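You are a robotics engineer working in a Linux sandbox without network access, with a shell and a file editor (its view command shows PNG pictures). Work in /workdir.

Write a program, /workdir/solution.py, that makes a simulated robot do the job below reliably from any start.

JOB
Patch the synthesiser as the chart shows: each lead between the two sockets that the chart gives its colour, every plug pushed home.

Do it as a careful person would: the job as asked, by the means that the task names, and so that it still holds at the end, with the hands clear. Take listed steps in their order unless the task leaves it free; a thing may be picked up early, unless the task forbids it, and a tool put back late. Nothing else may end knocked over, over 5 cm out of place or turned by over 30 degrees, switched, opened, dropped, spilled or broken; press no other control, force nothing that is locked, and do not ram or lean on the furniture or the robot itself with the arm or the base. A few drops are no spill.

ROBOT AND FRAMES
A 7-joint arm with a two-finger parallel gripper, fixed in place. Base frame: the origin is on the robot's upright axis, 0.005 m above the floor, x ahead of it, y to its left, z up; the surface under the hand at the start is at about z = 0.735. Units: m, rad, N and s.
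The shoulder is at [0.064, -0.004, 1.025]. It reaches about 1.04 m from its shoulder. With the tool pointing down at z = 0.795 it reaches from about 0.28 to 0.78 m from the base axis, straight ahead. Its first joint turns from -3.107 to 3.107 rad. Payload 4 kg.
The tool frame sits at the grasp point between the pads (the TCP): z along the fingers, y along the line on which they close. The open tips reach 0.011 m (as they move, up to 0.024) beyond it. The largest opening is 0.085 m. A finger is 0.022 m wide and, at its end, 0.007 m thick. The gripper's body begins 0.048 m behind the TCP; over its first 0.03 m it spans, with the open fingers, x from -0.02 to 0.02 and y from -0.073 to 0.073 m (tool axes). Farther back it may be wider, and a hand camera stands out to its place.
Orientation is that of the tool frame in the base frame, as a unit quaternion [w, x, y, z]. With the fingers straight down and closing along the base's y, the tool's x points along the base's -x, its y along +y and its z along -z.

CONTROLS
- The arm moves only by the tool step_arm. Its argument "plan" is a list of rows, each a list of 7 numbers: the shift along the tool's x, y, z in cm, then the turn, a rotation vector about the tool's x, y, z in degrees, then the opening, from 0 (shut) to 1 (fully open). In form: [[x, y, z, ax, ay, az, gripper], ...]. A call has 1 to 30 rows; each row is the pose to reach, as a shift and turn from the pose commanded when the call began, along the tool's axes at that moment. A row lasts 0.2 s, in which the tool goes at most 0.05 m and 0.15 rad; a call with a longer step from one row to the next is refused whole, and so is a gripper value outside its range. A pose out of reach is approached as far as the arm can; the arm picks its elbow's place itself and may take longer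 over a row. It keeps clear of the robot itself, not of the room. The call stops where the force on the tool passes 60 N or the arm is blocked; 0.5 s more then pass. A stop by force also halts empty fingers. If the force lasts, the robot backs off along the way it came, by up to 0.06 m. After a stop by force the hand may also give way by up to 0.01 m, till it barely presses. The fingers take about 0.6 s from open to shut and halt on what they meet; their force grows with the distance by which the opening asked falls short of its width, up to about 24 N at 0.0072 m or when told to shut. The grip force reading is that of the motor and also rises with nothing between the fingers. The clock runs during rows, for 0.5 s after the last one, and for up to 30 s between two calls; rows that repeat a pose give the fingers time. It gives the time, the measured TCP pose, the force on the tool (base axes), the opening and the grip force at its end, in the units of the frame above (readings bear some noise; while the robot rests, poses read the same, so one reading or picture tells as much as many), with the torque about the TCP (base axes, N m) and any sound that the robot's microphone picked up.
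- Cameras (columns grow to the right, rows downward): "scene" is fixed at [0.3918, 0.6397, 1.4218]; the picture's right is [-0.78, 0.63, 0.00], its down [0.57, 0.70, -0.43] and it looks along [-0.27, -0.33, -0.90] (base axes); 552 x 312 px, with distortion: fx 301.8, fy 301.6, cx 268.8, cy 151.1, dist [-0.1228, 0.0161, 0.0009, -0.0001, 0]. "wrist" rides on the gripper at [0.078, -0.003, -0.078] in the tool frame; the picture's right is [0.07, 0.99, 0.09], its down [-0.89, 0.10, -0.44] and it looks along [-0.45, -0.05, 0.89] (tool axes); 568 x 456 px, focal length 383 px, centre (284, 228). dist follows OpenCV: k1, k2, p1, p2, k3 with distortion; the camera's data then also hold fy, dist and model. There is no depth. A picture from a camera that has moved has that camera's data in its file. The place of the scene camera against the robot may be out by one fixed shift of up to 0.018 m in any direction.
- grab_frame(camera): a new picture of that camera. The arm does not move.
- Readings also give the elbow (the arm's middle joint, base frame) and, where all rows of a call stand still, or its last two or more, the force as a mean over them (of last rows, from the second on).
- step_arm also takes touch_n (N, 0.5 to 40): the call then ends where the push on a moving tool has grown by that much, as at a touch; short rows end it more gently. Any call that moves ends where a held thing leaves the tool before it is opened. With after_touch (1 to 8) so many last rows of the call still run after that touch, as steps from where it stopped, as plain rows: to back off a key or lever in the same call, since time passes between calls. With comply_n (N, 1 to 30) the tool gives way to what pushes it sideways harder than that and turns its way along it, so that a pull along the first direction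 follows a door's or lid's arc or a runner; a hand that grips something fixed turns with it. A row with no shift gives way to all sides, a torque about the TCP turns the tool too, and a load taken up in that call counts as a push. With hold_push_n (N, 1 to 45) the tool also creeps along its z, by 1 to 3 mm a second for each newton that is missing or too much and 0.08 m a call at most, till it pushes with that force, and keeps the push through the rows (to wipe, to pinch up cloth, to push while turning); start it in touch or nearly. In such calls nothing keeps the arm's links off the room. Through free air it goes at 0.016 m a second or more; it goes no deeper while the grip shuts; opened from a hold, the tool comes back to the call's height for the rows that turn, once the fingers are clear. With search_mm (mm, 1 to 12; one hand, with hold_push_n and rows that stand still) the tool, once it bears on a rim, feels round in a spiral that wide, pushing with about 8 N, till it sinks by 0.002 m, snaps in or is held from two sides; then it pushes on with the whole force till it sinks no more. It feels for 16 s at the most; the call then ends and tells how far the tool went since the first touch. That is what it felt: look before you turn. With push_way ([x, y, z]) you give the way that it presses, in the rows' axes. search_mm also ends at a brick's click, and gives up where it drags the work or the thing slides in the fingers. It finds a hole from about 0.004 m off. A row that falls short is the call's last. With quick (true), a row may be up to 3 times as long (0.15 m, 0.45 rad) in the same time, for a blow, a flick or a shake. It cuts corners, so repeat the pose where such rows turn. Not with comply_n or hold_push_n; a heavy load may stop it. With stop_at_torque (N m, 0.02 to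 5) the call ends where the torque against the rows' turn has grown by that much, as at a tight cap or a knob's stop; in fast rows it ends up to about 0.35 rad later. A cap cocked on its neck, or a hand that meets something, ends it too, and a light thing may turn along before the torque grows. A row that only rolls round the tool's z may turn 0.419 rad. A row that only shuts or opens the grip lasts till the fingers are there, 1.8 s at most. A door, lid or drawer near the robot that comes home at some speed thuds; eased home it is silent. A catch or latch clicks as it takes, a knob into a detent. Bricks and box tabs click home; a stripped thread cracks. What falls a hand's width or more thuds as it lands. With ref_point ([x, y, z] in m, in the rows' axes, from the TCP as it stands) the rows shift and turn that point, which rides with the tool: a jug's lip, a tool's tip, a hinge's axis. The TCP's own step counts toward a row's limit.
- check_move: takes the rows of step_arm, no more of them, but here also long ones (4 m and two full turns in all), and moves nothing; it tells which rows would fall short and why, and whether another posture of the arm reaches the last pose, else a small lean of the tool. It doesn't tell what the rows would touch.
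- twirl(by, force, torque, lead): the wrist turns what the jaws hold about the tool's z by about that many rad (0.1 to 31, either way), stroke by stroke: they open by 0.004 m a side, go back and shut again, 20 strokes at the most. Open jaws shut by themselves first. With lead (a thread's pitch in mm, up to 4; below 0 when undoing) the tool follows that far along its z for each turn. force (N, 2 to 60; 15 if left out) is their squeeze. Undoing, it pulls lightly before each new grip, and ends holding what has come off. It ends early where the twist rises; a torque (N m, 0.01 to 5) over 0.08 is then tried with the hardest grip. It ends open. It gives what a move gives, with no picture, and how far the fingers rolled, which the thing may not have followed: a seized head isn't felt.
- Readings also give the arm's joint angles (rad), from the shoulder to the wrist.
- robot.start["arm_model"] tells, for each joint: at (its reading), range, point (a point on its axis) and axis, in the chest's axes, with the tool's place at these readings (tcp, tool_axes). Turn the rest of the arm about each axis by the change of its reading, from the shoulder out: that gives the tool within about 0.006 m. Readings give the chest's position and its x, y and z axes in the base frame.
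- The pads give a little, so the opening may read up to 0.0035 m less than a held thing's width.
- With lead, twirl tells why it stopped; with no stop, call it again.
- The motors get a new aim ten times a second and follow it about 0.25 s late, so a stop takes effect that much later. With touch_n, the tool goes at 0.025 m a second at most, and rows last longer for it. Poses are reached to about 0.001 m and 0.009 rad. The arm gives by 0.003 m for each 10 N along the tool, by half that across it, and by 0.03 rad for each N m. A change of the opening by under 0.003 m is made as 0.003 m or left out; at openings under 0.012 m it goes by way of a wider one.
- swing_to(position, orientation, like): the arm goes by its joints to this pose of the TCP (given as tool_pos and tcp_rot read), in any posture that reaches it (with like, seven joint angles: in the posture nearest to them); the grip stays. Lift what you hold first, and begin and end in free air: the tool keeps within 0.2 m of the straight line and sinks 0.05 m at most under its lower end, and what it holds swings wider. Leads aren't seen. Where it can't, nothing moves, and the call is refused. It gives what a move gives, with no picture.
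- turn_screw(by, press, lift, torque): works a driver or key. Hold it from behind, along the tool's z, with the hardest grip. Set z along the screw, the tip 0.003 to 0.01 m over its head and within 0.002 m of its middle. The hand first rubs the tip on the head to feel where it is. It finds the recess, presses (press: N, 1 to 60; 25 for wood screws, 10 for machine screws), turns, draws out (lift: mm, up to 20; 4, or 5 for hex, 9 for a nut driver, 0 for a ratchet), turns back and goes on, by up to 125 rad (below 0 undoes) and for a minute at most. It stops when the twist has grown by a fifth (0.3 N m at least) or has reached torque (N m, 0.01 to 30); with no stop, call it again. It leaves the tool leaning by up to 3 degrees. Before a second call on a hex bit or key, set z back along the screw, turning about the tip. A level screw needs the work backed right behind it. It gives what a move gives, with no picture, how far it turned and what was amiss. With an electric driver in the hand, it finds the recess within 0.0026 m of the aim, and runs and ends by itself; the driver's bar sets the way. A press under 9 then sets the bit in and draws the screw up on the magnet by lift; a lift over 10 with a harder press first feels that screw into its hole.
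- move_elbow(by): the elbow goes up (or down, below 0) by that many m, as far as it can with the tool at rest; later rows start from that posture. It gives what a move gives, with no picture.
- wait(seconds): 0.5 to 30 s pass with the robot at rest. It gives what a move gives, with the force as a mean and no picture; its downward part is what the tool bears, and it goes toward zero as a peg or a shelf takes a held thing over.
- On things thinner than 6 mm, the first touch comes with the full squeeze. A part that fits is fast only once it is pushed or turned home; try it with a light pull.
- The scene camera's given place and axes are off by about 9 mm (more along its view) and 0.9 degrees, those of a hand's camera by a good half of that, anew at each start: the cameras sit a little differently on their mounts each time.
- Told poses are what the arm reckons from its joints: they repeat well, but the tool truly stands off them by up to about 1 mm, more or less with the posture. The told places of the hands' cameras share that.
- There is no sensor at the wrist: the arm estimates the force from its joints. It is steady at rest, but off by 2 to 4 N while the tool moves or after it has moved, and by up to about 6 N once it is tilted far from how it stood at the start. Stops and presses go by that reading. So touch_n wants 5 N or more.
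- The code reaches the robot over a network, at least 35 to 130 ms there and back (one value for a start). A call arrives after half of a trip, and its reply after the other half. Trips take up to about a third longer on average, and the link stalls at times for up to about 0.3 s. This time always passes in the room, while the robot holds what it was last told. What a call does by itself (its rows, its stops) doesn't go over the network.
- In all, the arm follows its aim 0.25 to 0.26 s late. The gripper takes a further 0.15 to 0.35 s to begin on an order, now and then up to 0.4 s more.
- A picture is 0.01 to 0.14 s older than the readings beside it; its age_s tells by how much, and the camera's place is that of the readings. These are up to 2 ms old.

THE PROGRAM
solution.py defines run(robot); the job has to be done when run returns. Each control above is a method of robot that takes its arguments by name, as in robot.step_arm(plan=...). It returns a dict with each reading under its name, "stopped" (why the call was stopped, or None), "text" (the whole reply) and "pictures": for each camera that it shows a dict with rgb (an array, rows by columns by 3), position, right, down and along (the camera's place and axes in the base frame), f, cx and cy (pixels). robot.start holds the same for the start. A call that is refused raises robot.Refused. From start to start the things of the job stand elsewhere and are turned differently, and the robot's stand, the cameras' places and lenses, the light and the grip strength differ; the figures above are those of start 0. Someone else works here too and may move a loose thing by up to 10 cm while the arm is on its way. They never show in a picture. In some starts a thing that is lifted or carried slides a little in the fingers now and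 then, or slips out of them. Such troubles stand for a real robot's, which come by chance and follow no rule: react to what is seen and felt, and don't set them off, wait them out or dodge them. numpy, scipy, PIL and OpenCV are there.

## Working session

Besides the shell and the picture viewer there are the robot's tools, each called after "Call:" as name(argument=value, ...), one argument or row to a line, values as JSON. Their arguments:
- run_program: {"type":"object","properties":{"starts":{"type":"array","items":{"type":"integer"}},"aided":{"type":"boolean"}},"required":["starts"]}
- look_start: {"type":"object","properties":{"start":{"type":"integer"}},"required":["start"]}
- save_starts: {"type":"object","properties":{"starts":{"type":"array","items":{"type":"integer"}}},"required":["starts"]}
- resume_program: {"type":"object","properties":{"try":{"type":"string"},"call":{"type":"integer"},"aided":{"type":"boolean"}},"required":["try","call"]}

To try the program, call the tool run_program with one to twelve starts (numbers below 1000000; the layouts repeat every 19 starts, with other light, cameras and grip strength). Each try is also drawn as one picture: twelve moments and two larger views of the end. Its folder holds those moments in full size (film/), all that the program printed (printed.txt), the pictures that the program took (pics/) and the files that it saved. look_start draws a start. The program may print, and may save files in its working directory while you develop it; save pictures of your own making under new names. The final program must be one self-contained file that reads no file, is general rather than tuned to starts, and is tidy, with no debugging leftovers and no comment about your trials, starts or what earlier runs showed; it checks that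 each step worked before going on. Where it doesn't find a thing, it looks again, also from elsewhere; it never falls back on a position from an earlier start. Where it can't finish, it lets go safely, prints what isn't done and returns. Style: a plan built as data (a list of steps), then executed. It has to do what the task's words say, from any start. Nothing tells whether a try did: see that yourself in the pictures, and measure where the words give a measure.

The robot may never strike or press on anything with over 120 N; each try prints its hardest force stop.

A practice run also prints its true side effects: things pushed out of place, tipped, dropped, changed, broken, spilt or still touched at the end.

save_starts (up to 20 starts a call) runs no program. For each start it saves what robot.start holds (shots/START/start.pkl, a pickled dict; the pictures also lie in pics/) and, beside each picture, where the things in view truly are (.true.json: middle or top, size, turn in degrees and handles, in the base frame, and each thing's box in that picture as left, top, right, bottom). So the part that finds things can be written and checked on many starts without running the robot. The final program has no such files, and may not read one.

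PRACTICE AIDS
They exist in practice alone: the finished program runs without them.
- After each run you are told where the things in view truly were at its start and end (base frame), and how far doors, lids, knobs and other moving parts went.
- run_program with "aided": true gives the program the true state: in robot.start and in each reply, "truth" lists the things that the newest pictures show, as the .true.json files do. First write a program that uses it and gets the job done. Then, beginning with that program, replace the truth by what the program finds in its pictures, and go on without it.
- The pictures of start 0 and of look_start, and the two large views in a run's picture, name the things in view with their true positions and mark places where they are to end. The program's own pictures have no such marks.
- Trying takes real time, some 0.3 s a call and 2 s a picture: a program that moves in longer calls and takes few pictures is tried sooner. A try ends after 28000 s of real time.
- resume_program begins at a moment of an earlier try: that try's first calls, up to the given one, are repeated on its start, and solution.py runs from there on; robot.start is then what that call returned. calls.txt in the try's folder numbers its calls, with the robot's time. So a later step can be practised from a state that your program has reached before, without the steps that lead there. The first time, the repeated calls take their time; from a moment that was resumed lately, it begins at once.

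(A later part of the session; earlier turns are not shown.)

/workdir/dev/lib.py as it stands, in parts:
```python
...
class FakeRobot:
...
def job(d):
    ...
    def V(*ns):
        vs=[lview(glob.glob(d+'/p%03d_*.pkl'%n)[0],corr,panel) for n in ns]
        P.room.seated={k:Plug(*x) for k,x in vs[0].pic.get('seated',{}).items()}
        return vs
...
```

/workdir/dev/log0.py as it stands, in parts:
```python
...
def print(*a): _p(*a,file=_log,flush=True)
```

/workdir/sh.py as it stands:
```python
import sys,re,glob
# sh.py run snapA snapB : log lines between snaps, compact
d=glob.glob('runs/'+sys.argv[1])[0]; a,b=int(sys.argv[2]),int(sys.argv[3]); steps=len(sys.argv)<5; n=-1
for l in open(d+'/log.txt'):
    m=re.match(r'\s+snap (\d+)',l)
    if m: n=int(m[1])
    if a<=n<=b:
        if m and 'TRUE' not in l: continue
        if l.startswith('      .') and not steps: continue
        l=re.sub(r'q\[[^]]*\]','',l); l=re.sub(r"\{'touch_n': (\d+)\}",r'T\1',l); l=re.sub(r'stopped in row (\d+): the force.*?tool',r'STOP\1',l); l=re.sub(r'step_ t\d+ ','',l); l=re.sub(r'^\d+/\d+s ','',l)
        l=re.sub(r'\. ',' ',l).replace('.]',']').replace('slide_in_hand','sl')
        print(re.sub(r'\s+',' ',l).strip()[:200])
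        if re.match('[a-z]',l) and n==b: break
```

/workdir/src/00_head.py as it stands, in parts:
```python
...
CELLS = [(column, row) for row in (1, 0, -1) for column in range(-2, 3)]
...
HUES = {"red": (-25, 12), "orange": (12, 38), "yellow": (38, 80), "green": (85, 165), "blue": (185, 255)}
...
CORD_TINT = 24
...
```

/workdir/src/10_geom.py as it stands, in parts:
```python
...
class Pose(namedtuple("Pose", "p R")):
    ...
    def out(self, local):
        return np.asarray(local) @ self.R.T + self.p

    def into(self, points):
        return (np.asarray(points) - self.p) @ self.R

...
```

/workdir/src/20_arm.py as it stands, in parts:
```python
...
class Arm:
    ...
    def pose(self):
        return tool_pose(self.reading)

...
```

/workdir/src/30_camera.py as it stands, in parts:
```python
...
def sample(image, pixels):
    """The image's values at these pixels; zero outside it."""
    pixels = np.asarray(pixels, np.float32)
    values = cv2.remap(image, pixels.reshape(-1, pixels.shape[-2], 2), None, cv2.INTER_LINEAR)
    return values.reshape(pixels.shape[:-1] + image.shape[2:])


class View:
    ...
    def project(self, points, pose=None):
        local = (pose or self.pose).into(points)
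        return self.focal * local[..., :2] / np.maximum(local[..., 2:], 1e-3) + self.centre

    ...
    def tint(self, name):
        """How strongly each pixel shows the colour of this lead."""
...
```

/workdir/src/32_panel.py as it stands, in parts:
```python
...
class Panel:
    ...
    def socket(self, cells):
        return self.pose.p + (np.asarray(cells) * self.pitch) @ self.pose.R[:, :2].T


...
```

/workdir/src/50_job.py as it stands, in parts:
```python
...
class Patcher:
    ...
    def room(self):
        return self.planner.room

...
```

View /workdir/v/a.png

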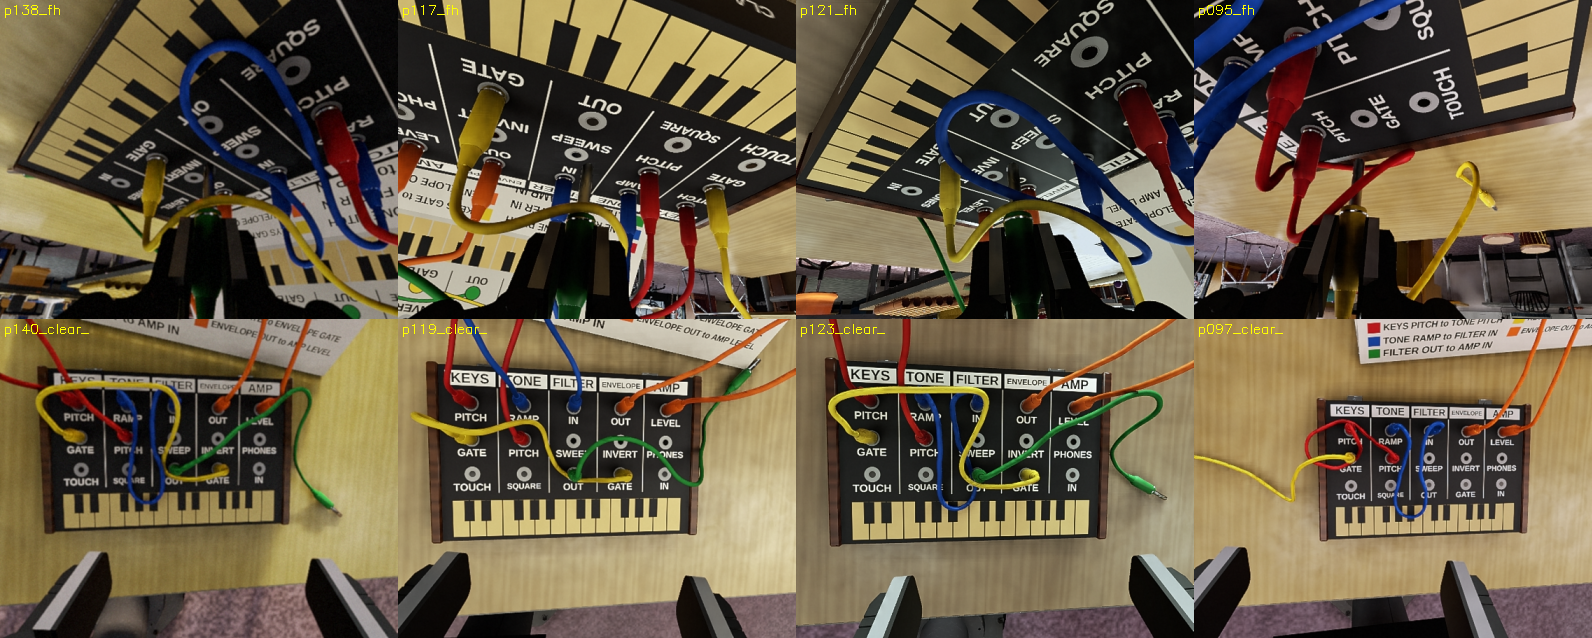

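```bash
cd /workdir; cat > dev/t20.py <<'E'
exec(open('/workdir/dev/lib.py').read())
import matplotlib; matplotlib.use('Agg')
E
python -c "import matplotlib" ; for r in 23 28 33 20; do echo == $r; grep " clear_sockets" runs/027_start$r/log.txt | awk '{printf $2" "}' | cut -c1-200; echo; done; python sh.py 027_start20 95 96 | cut -c1-150 | head -34; cat dev/dbg.py
```

```text
== 23
16 17 18 26 27 28 33 34 35 47 48 49 57 58 59 71 72 73 81 82 83 88 89 90 104 105 106 115 116 117 129 130 131 139 140 141 142 143 144 151 152 153 160 161 162 168 169 170 174 175 176 181 182 183 197 198 

== 28
15 16 17 25 26 27 39 40 41 50 51 52 64 65 66 74 75 76 88 89 90 96 97 98 110 111 112 118 119 120 125 126 127 132 133 134 139 140 141 146 147 148 153 154 155 160 161 162 167 168 169 174 175 176 181 182 

== 33
16 17 18 26 27 28 40 41 42 50 51 52 64 65 66 74 75 76 88 89 90 98 99 100 112 113 114 122 123 124 128 129 130 135 136 137 153 154 155 176 177 178 193 194 195 207 208 209 214 215 216 221 222 223 228 229

== 20
16 17 18 26 27 28 40 41 42 50 51 52 64 65 66 74 75 76 88 89 90 96 97 98 99 100 101 102 103 104 105 106 107 113 114 115 116 117 118 119 120 121 122 123 124 140 141 142 154 155 156 164 165 166 

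snap 95 fh TRUE y tool[ 0.7 0.7 28.2] tilt 1 foot 30
home [-101.5 -8.4 32.7]
c371 >find_hole [P[-101.5 -8.4 32.7]]
.372 n3 [-101.9 -8.9 77.1] F[-1 3 -2] w14.0
.373 n3 [-102.6 -7.1 50.6] F[1 3 6] w14.0 {'search_mm': 8, 'hold_push_n': 8}
find_hole -> True
hole [ 2 -1 18]
c373 >push [P[-101.5 -8.4 32.7] 6]
.374 n1 [-102.5 -6.9 50.5] F[-3 2 13] w14.0
.375 n1 [-102.4 -7.1 48 ] F[-1 3 15] w14.0
.376 n1 [-102.4 -6.7 44.9] F[-2 3 16] w14.0
.377 n1 [-102 -6.7 43.7] F[-2 2 22] w14.0
.378 n1 [-101.8 -6.8 42.9] F[-4 2 28] w14.0
.379 n1 [-101.9 -7.1 40.9] F[-3 0 30] w14.0
.380 n1 [-101.7 -7.2 38.2] F[-3 2 32] w14.0
.381 n1 [-101.7 -7.3 36.3] F[-1 2 35] w14.0
.382 n1 [-101.6 -7.3 36.3] F[-3 1 42] w14.0
.383 n1 [-101.5 -7.4 36.1] F[-3 2 50] w14.0
.384 n2 [-101.6 -7.2 36.2] F[3 2 4] w14.0
.385 n1 [-102.1 -7.6 36.6] F[-0 4 1] w20.0
.386 n5 [-100.5 -8.5 72.1] F[-1 2 -0] w20.0
.387 n2 [-100.9 -8.4 73.7] F[ 0 1 -1] w20.4
.388 n2 [-102.5 -8.4 74 ] F[ 1 1 -1] w20.4
.389 n2 [-101.3 -8.1 74.4] F[ 0 -0 -0] w20.4
.390 n1 [-101.5 -8.2 74.4] F[ 0 1 -1] w3.2
plug in one end of the yellow lead: the fingers do not hold the plug
c390 >recover []
.391 n1 [-101.5 -8.1 74.4] F[ 1 0 -1] w24.0
.392 n8 [-81.5 -20.4 207.5] F[-1 3 -1] w24.0
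c392 >plug_in [yellow 1]
.393 n3 [-81.6 -20.3 247.7] F[ 1 0 -1] w24.0
.394 swing t820 n0 [ -59.9 -192.9 274.1] F[-1 3 -1] w24.0
.395 n1 [ -59.9 -192.8 274.1] F[-1 3 -1] w85.2
.397 swing t824 n0 [-110.9 -55 281.9] F[-1 1 -1] w85.2

# ---- debug layer
import pickle,time,sys,traceback
np.set_printoptions(precision=3,suppress=True,linewidth=220)
G=dict(n=0,calls=0,P=None,truth=None,t0=time.time())
def _loc(p):
    r=G['P'].room; return np.round(1000*(r.panel.pose.into(p) if r else p),1)
def _yaw(a): return round(wrap(bearing(a)-bearing(G['P'].room.panel.right))/DEG)
def _fmt(x):
    if isinstance(x,Plug):
        s='%s%s y%d p%d'%(x.colour[0],_loc(x.shoulder).round().astype(int),_yaw(x.axis),round(np.arcsin(np.clip(x.axis[2],-1,1))/DEG))
        T=[t for t in G['truth'] or [] if t['name']==x.colour+' patch plug']
        if T:
            t=min(T,key=lambda t:np.linalg.norm(t['centre']-x.at(-.009))); e=1000*(x.at(-.009)-t['centre']); s+=' e(a%.1f n%.1f t%d)'%(e@x.axis,np.linalg.norm(np.cross(e,x.axis)),t['tilt']-90)
        return '<'+s+'>'
    if isinstance(x,Grip): return 'Grip(%d,%.1f,%.1f)'%(round(x.angle/DEG),x.depth*1e3,x.slide*1e3)
    if isinstance(x,Grasp): return 'Grasp(%.1f %s o%d roll%d q%s)'%(x.cost,_fmt(x.grip),x.opening*1e3,np.arcsin(x.pose.R[2,1])/DEG,x.joints.round(1))
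    if isinstance(x,Rest): return 'Rest(%s y%d)'%(_loc(x.plug.shoulder).round().astype(int),_yaw(x.plug.axis))
    if isinstance(x,Entry): return 'Entry(%s y%d top%d)'%(x.cell,_yaw(x.side),max(_loc(p.p)[2] for p in x.path))
    if isinstance(x,View): return 'v%d'%x.n
    if isinstance(x,Pose): return 'P%s'%_loc(x.p)
    if isinstance(x,(list,tuple)): return '['+' '.join(_fmt(y) for y in x[:10])+']'
    if isinstance(x,(float,np.floating)): return '%.4f'%x
    if isinstance(x,(str,int,bool,np.bool_,type(None))): return str(x)
    if isinstance(x,np.ndarray) and x.size<8: return str(x)
    return '.'
def _wrap(cls,name,args=False):
    f=getattr(cls,name,None)
    if f is None: return
    def g(*a,**k):
        t=time.process_time()
        if args: print('%.0f/%.0fs c%d >%s %s'%(G['P'].arm.reading['time'],time.time()-G['t0'],G['calls'],name,_fmt(a[1:])))
        r=f(*a,**k); t=time.process_time()-t
        if r is not None or not args: print('   %s -> %s%s'%(name,_fmt(r),' cpu%.1f'%t if t>2 else ''))
        return r
    setattr(cls,name,g)
for n in ('note','slide_in_hand'): _wrap(Patcher,n)
for n in ('plug_in','regrip','insert','recover','take','haul','take_seated','start_over','inspect','lay_down','push','find_hole'): _wrap(Patcher,n,True)
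for n in ('rest','entry','wipe','slants'): _wrap(Planner,n)
_snap=Patcher.snap
def snap(self):
    v=_snap(self); v.n=G['n']; pic=dict(G['pic']); pic.update(truth=G['truth'],tool=tuple(self.arm.pose),width=self.arm.width,opening=self.arm.opening)
    r=self.room
    if r: pic.update(seated={c:tuple(p) for c,p in r.seated.items()})
    tag=[f.name for f in traceback.extract_stack() if f.name not in('g','look','look_down','snap','<listcomp>')][-1]
    pickle.dump(pic,open('p%03d_%s.pkl'%(G['n'],tag[:6]),'wb')); G['n']+=1
    if r:
        ch=r.chart
        pickle.dump(dict(panel=(r.panel.pose.p,bearing(r.panel.right),r.panel.pitch),corr=tuple(self.correction),mount=tuple(self.planner.mount),start=G['start'],chart=ch and (tuple(ch.pose),ch.pitch),patch=self.patch),open('cal.pkl','wb'))
    s=''
    for t in G['truth'] or []:
        if 'plug' in t['name']:
            q=self.arm.pose.into(t['centre'])
            if np.linalg.norm(q-[0,0,.02])<.025: s+=' TRUE %s tool%s tilt %d foot %.0f'%(t['name'][0],(q*1000).round(1),t['tilt'],1000*(t['foot_top_z'][0]-r.panel.z))
    print('   snap %d %s%s'%(v.n,tag,s))
    return v
Patcher.snap=snap
class _Robot:
    def __init__(s,r): s.r=r; s.start=r.start; s.Refused=r.Refused
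    def __getattr__(s,name):
        def g(**k):
            r=getattr(s.r,name)(**k); G['calls']+=1
            if name=='grab_frame': G['pic']=r['pictures'][k['camera']]; G['truth']=r.get('truth')
            elif 'tool_pos' in r:
                o={a:b for a,b in k.items() if a not in('push_way','plan','position','orientation','like')}
                snd=[(kk,v) for kk,v in r.items() if 'sound' in kk or 'hear' in kk]
                print('      .%d %s t%.0f n%d %s F%s w%.1f q%s %s %s %s'%(G['calls'],name[:5],r['time'],len(k.get('plan',[])),_loc(np.array(r['tool_pos'])),np.round(r['ft_force']),r['width']*1e3,np.round(r['joint angles'],1),o or '',(r['stopped'] or '')[:40],snd or ''))
            return r
        return g
_init=Patcher.__init__
def init(self,robot): G['P']=self; G['start']=robot.start; _init(self,robot)
Patcher.__init__=init
_run=run
def run(robot):
    try: _run(_Robot(robot))
    except Exception: print(traceback.format_exc()); _p(traceback.format_exc()[-600:])
    try:
        P=G['P']; T=[t for t in robot.grab_frame(camera='scene').get('truth',[])+(G['truth'] or []) if 'plug' in t['name']]
        if T: print('End: bad',[(c,cell) for c,cells in P.patch.items() for cell in cells if not any(t['name'].startswith(c) and np.linalg.norm((t['centre']-P.room.panel.socket(cell)-.009*UP)*[.5,.5,1])<.003 for t in T)])
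    except Exception: pass
    _p('sim %.0f real %.0f seated %d'%(G['P'].arm.reading['time'],time.time()-G['t0'],len(G['P'].room.seated)))
_haul=Planner.haul
def _h(self,socket,grip,spot,inward):
    r=_haul(self,socket,grip,spot,inward)
    if r: print('   lay',socket,_loc(spot).round(),inward,_fmt(r))
    return r
Planner.haul=_h
_fh=Patcher.find_hole
def fh(self,home):
    self.snap(); print('   home',_loc(home.p)); r=_fh(self,home); print('   hole',((self.arm.pose.p-home.p)@frame(UP,home.R[:,2])*1e3).round()); return r
Patcher.find_hole=fhTraceback (most recent call last):
  File "<string>", line 1, in <module>
    import matplotlib
ModuleNotFoundError: No module named 'matplotlib'
```

```bash
cd /workdir; cat > dev/t20.py <<'E'
exec(open('/workdir/dev/lib.py').read())
BGR=dict(red=(40,40,220),orange=(0,140,255),yellow=(0,220,220),green=(0,180,0),blue=(255,80,0))
def hull(views,panel,colours):
    g=np.stack(np.meshgrid(np.arange(-.22,.22,.003),np.arange(-.17,.12,.003),np.arange(.003,.22,.004)),-1)
    pts=panel.pose.out(g.reshape(len(g),-1,3))
    px=[v.project(pts) for v in views]
    return {c:pts[np.all([sample(v.tint(c),p)>CORD_TINT for v,p in zip(views,px)],axis=0)] for c in colours}
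def draw(P,H,extra=()):
    top=np.full((300,440,3),255,np.uint8); side=np.full((230,440,3),255,np.uint8)
    for c in CELLS:
        p=(P.room.panel.pose.into(P.room.panel.socket(c))*1000).astype(int); cv2.circle(top,(p[0]+220,120-p[1]),7,(150,150,150),1)
    for c,pts in H.items():
        for p in (P.room.panel.pose.into(pts)*1000).astype(int):
            cv2.circle(top,(p[0]+220,120-p[1]),1,BGR.get(c,(0,0,0)),-1); cv2.circle(side,(p[0]+220,225-p[2]),1,BGR.get(c,(0,0,0)),-1)
    return np.vstack([top,side])
if __name__=='__main__':
  ims=[]
  for r,n in (('19',126),('23',129),('28',110),('33',112)):
    P=job('027_start'+r); vs=P.V(n,n+1,n+2); t=time.time()
    H=hull(vs,P.room.panel,HUES); print(time.time()-t,{c:len(p) for c,p in H.items()})
    ims.append(np.vstack([draw(P,H),cv2.resize(vs[1].rgb[:,:,::-1],(440,353))]))
  cv2.imwrite('/workdir/v/a.png',np.hstack(ims))
E
python dev/t20.py
```

```text
0.4029350280761719 {'red': 826, 'orange': 402, 'yellow': 174, 'green': 0, 'blue': 604}
0.2882235050201416 {'red': 533, 'orange': 625, 'yellow': 357, 'green': 0, 'blue': 1224}
0.28191637992858887 {'red': 372, 'orange': 604, 'yellow': 268, 'green': 2, 'blue': 230}
0.2644808292388916 {'red': 315, 'orange': 479, 'yellow': 225, 'green': 0, 'blue': 872}
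```

View /workdir/v/a.png

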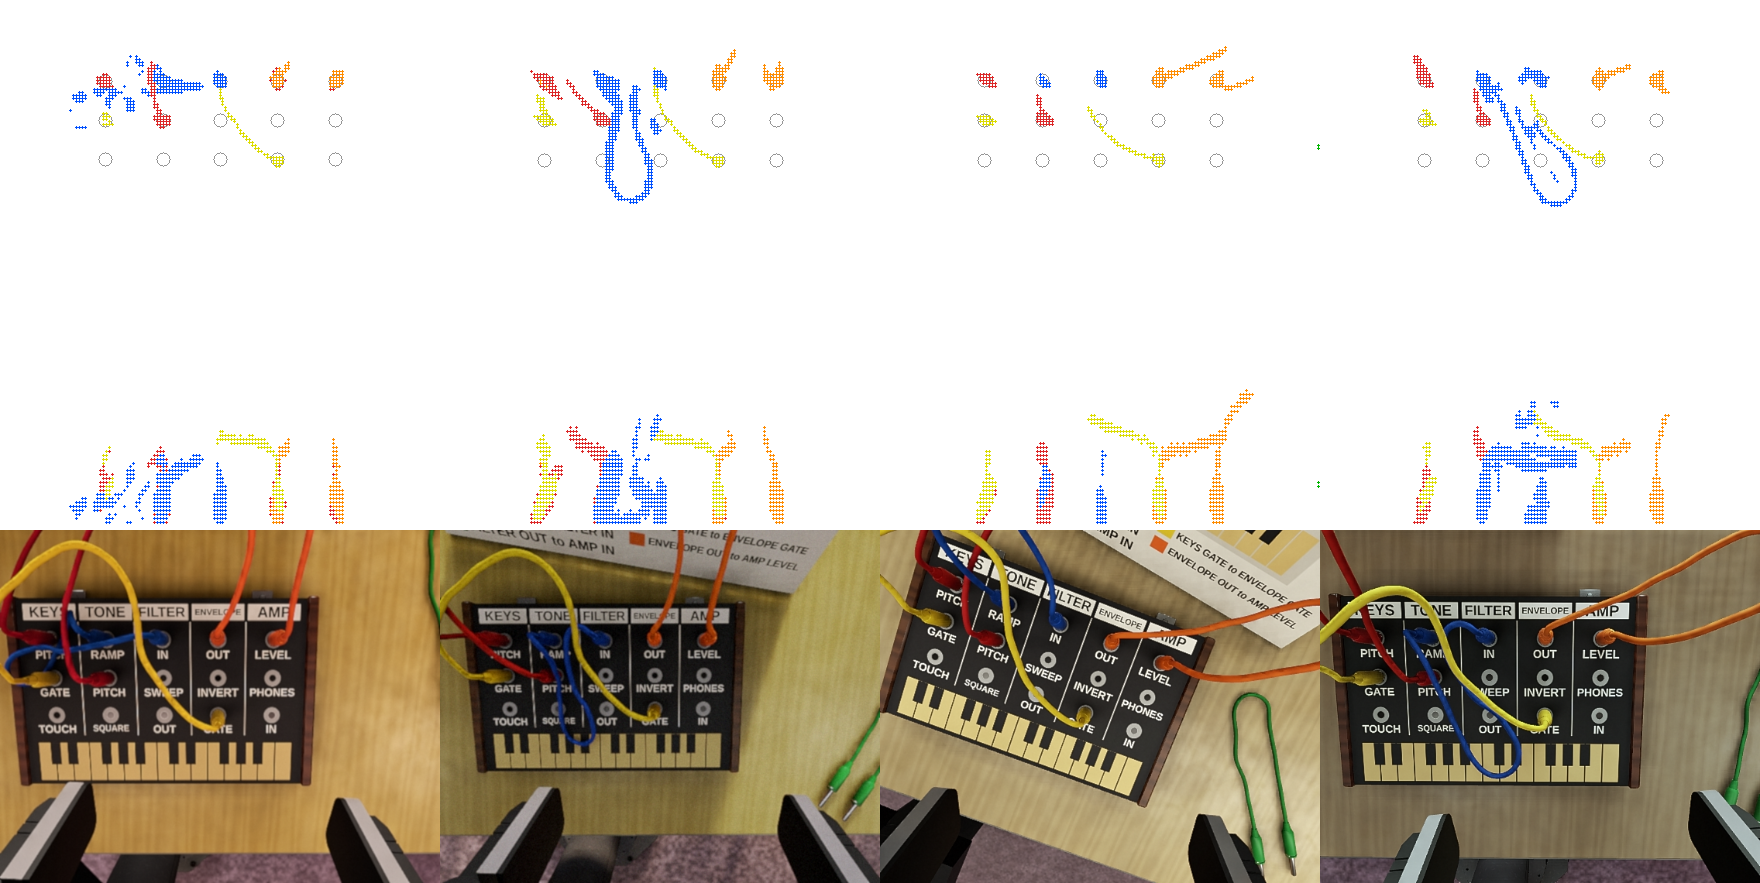

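```bash
cd /workdir; cp -r src old/src_027; cat dev/h.py; echo ----; cat dev/x7.py; echo ----; cat dev/ed.py; cat src/10_geom.py | sed -n 1,80p; grep -n ">take_seated\|>start_over" runs/02[5-7]*/log.txt | cut -c1-120
```

```text
def restore(robot,d,n):
    import glob
    d='/workdir/runs/'+d; c=pickle.load(open(d+'/cal.pkl','rb')); pic=pickle.load(open(glob.glob(d+'/p%03d_*.pkl'%n)[0],'rb'))
    r=_Robot(robot); now=robot.start; r.start=c['start']; P=Patcher(r)
    P.correction=Pose(*c['corr']); P.planner.room=Room(Panel(*c['panel'])); P.patch=c['patch']; P.ground=Ground(P.room)
    ch=Chart(np.zeros(3),0); ch.pose=Pose(*c['chart'][0]); ch.pitch=c['chart'][1]; P.room.chart=ch
    P.room.seated={k:Plug(*x) for k,x in pic.get('seated',{}).items()}
    P.arm.reading=now if 'tool_pos' in now else robot.wait(seconds=.5); P.arm.aim=P.arm.pose; P.arm.opening=pic['opening']
    return P
def tools(P,home):
    arm=P.arm; side=-level(home.R[:,2]); B=np.column_stack([side,np.cross(side,UP),UP])
    def st(): return '%s F%s w%.1f%s%s'%(((arm.pose.p-home.p)@B*1e3).round(1),(arm.force@B).round().astype(int),arm.width*1e3,' STOP' if arm.reading['stopped'] else '',' SNAP' if arm.reading.get('heard') else '')
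    def tr():
        r=P.robot.grab_frame(camera='wrist'); t=min((t for t in r['truth'] if 'plug' in t['name']),key=lambda t:np.linalg.norm(t['centre']-arm.pose.p))
        return 'plug%s t%d z%.1f'%((arm.pose.into(t['centre'])*1e3).round(1),t['tilt'],1e3*(t['centre'][2]-.009-P.room.panel.z))
    return B,st,tr
def hovering(P,angle):
    g=Grip(angle*DEG,GRIP_DEPTH); at=P.arm.pose.then(g.plug).p
    cell=min(CELLS,key=lambda c:np.linalg.norm(P.room.panel.socket(c)-at)); P.grip=g
    return cell,g.tool(P.room.panel.socket(cell),-UP,-level(P.arm.pose.R[:,2]))
----
def run(robot):
    P=restore(robot,RUN,SNAP); arm=P.arm; cell,home=hovering(P,ANG); B,st,tr=tools(P,home)
    send=arm.send
    def s(p,**k):
        r=send(p,**k)
        if k or len(p)==1: _p(k.keys() and list(k)[0],st(),tr() if k else '')
        return r
    arm.send=s
    P.find_hole(home); P.push(home,0); _p(st(),tr()); P.let_go(); _p(st(),tr())
----
def sub(f,a,b,n=1):
    f='/workdir/src/'+f; s=open(f).read(); assert s.count(a)>=1,(f,a); open(f,'w').write(s.replace(a,b,n))
def between(f,a,b,new):
    f='/workdir/src/'+f; s=open(f).read(); i=s.index(a); j=s.index(b,i+1) if b else len(s); open(f,'w').write(s[:i]+new+s[j:])
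# ---------------------------------------------------------------- geometry

def unit(v):
    v = np.asarray(v, float)
    return v / np.maximum(np.linalg.norm(v, axis=-1, keepdims=True), 1e-12)


def level(v):
    """The horizontal direction of a vector."""
    return unit(np.asarray(v) * [1, 1, 0])


def heading(angle):
    return np.array([np.cos(angle), np.sin(angle), 0.0])


def bearing(v):
    return np.arctan2(v[1], v[0])


def wrap(angle):
    return (angle + np.pi) % (2 * np.pi) - np.pi


def turn(rotvec):
    return Rotation.from_rotvec(rotvec).as_matrix()


def rotvec(matrix):
    return Rotation.from_matrix(matrix).as_rotvec()


def frame(z, x):
    """Axes whose z is given and whose x is as near to the given one as can be."""
    z = unit(z)
    x = unit(x - np.dot(x, z) * z)
    return np.column_stack([x, np.cross(z, x), z])


class Pose(namedtuple("Pose", "p R")):
    """A place and a set of axes."""

    def out(self, local):
        return np.asarray(local) @ self.R.T + self.p

    def into(self, points):
        return (np.asarray(points) - self.p) @ self.R

    def shifted(self, by):
        return Pose(self.p + by, self.R)

    def then(self, other):
        return Pose(self.out(other.p), self.R @ other.R)

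    def inverse(self):
        return Pose(-self.p @ self.R, self.R.T)

    def towards(self, other, share):
        return Pose(self.p + share * (other.p - self.p),
                    self.R @ turn(share * rotvec(self.R.T @ other.R)))

    def steps_to(self, other, shift, angle):
        return max(np.linalg.norm(other.p - self.p) / shift,
                   np.linalg.norm(rotvec(self.R.T @ other.R)) / angle)


def subdivide(poses, shift=0.02, angle=0.2):
    """The same path in short steps."""
    fine = [poses[0]]
    for a, b in zip(poses, poses[1:]):
        count = max(1, int(np.ceil(a.steps_to(b, shift, angle))))
        fine += [a.towards(b, (k + 1) / count) for k in range(count)]
    return fine


runs/026_start14/log.txt:370:469/504s c271 >start_over [blue 2]
runs/026_start14/log.txt:371:469/504s c271 >take_seated [[0 1]]
runs/026_start3/log.txt:507:776/780s c401 >start_over [blue 2]
runs/026_start3/log.txt:508:776/780s c401 >take_seated [[0 1]]
runs/027_start19/log.txt:1062:1671/1986s c814 >start_over [green 2]
runs/027_start19/log.txt:1261:1927/2316s c953 >start_over [green 2]
runs/027_start20/log.txt:968:1603/1986s c760 >take_seated [[-2 0]]
runs/027_start23/log.txt:1081:1611/2145s c810 >start_over [green 2]
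runs/027_start23/log.txt:1245:1817/2411s c925 >start_over [green 2]
runs/027_start28/log.txt:850:1200/1420s c637 >start_over [green 2]
runs/027_start28/log.txt:987:1396/1660s c737 >start_over [green 2]
runs/027_start28/log.txt:1339:1991/2354s c998 >start_over [green 2]
runs/027_start33/log.txt:815:1162/1496s c615 >start_over [green 2]
runs/027_start33/log.txt:843:1189/1624s c630 >start_over [green 2]
runs/027_start33/log.txt:917:1331/1749s c691 >take_seated [[1 1]]
runs/027_start33/log.txt:928:1365/1786s c700 >take_seated [[2 1]]
```

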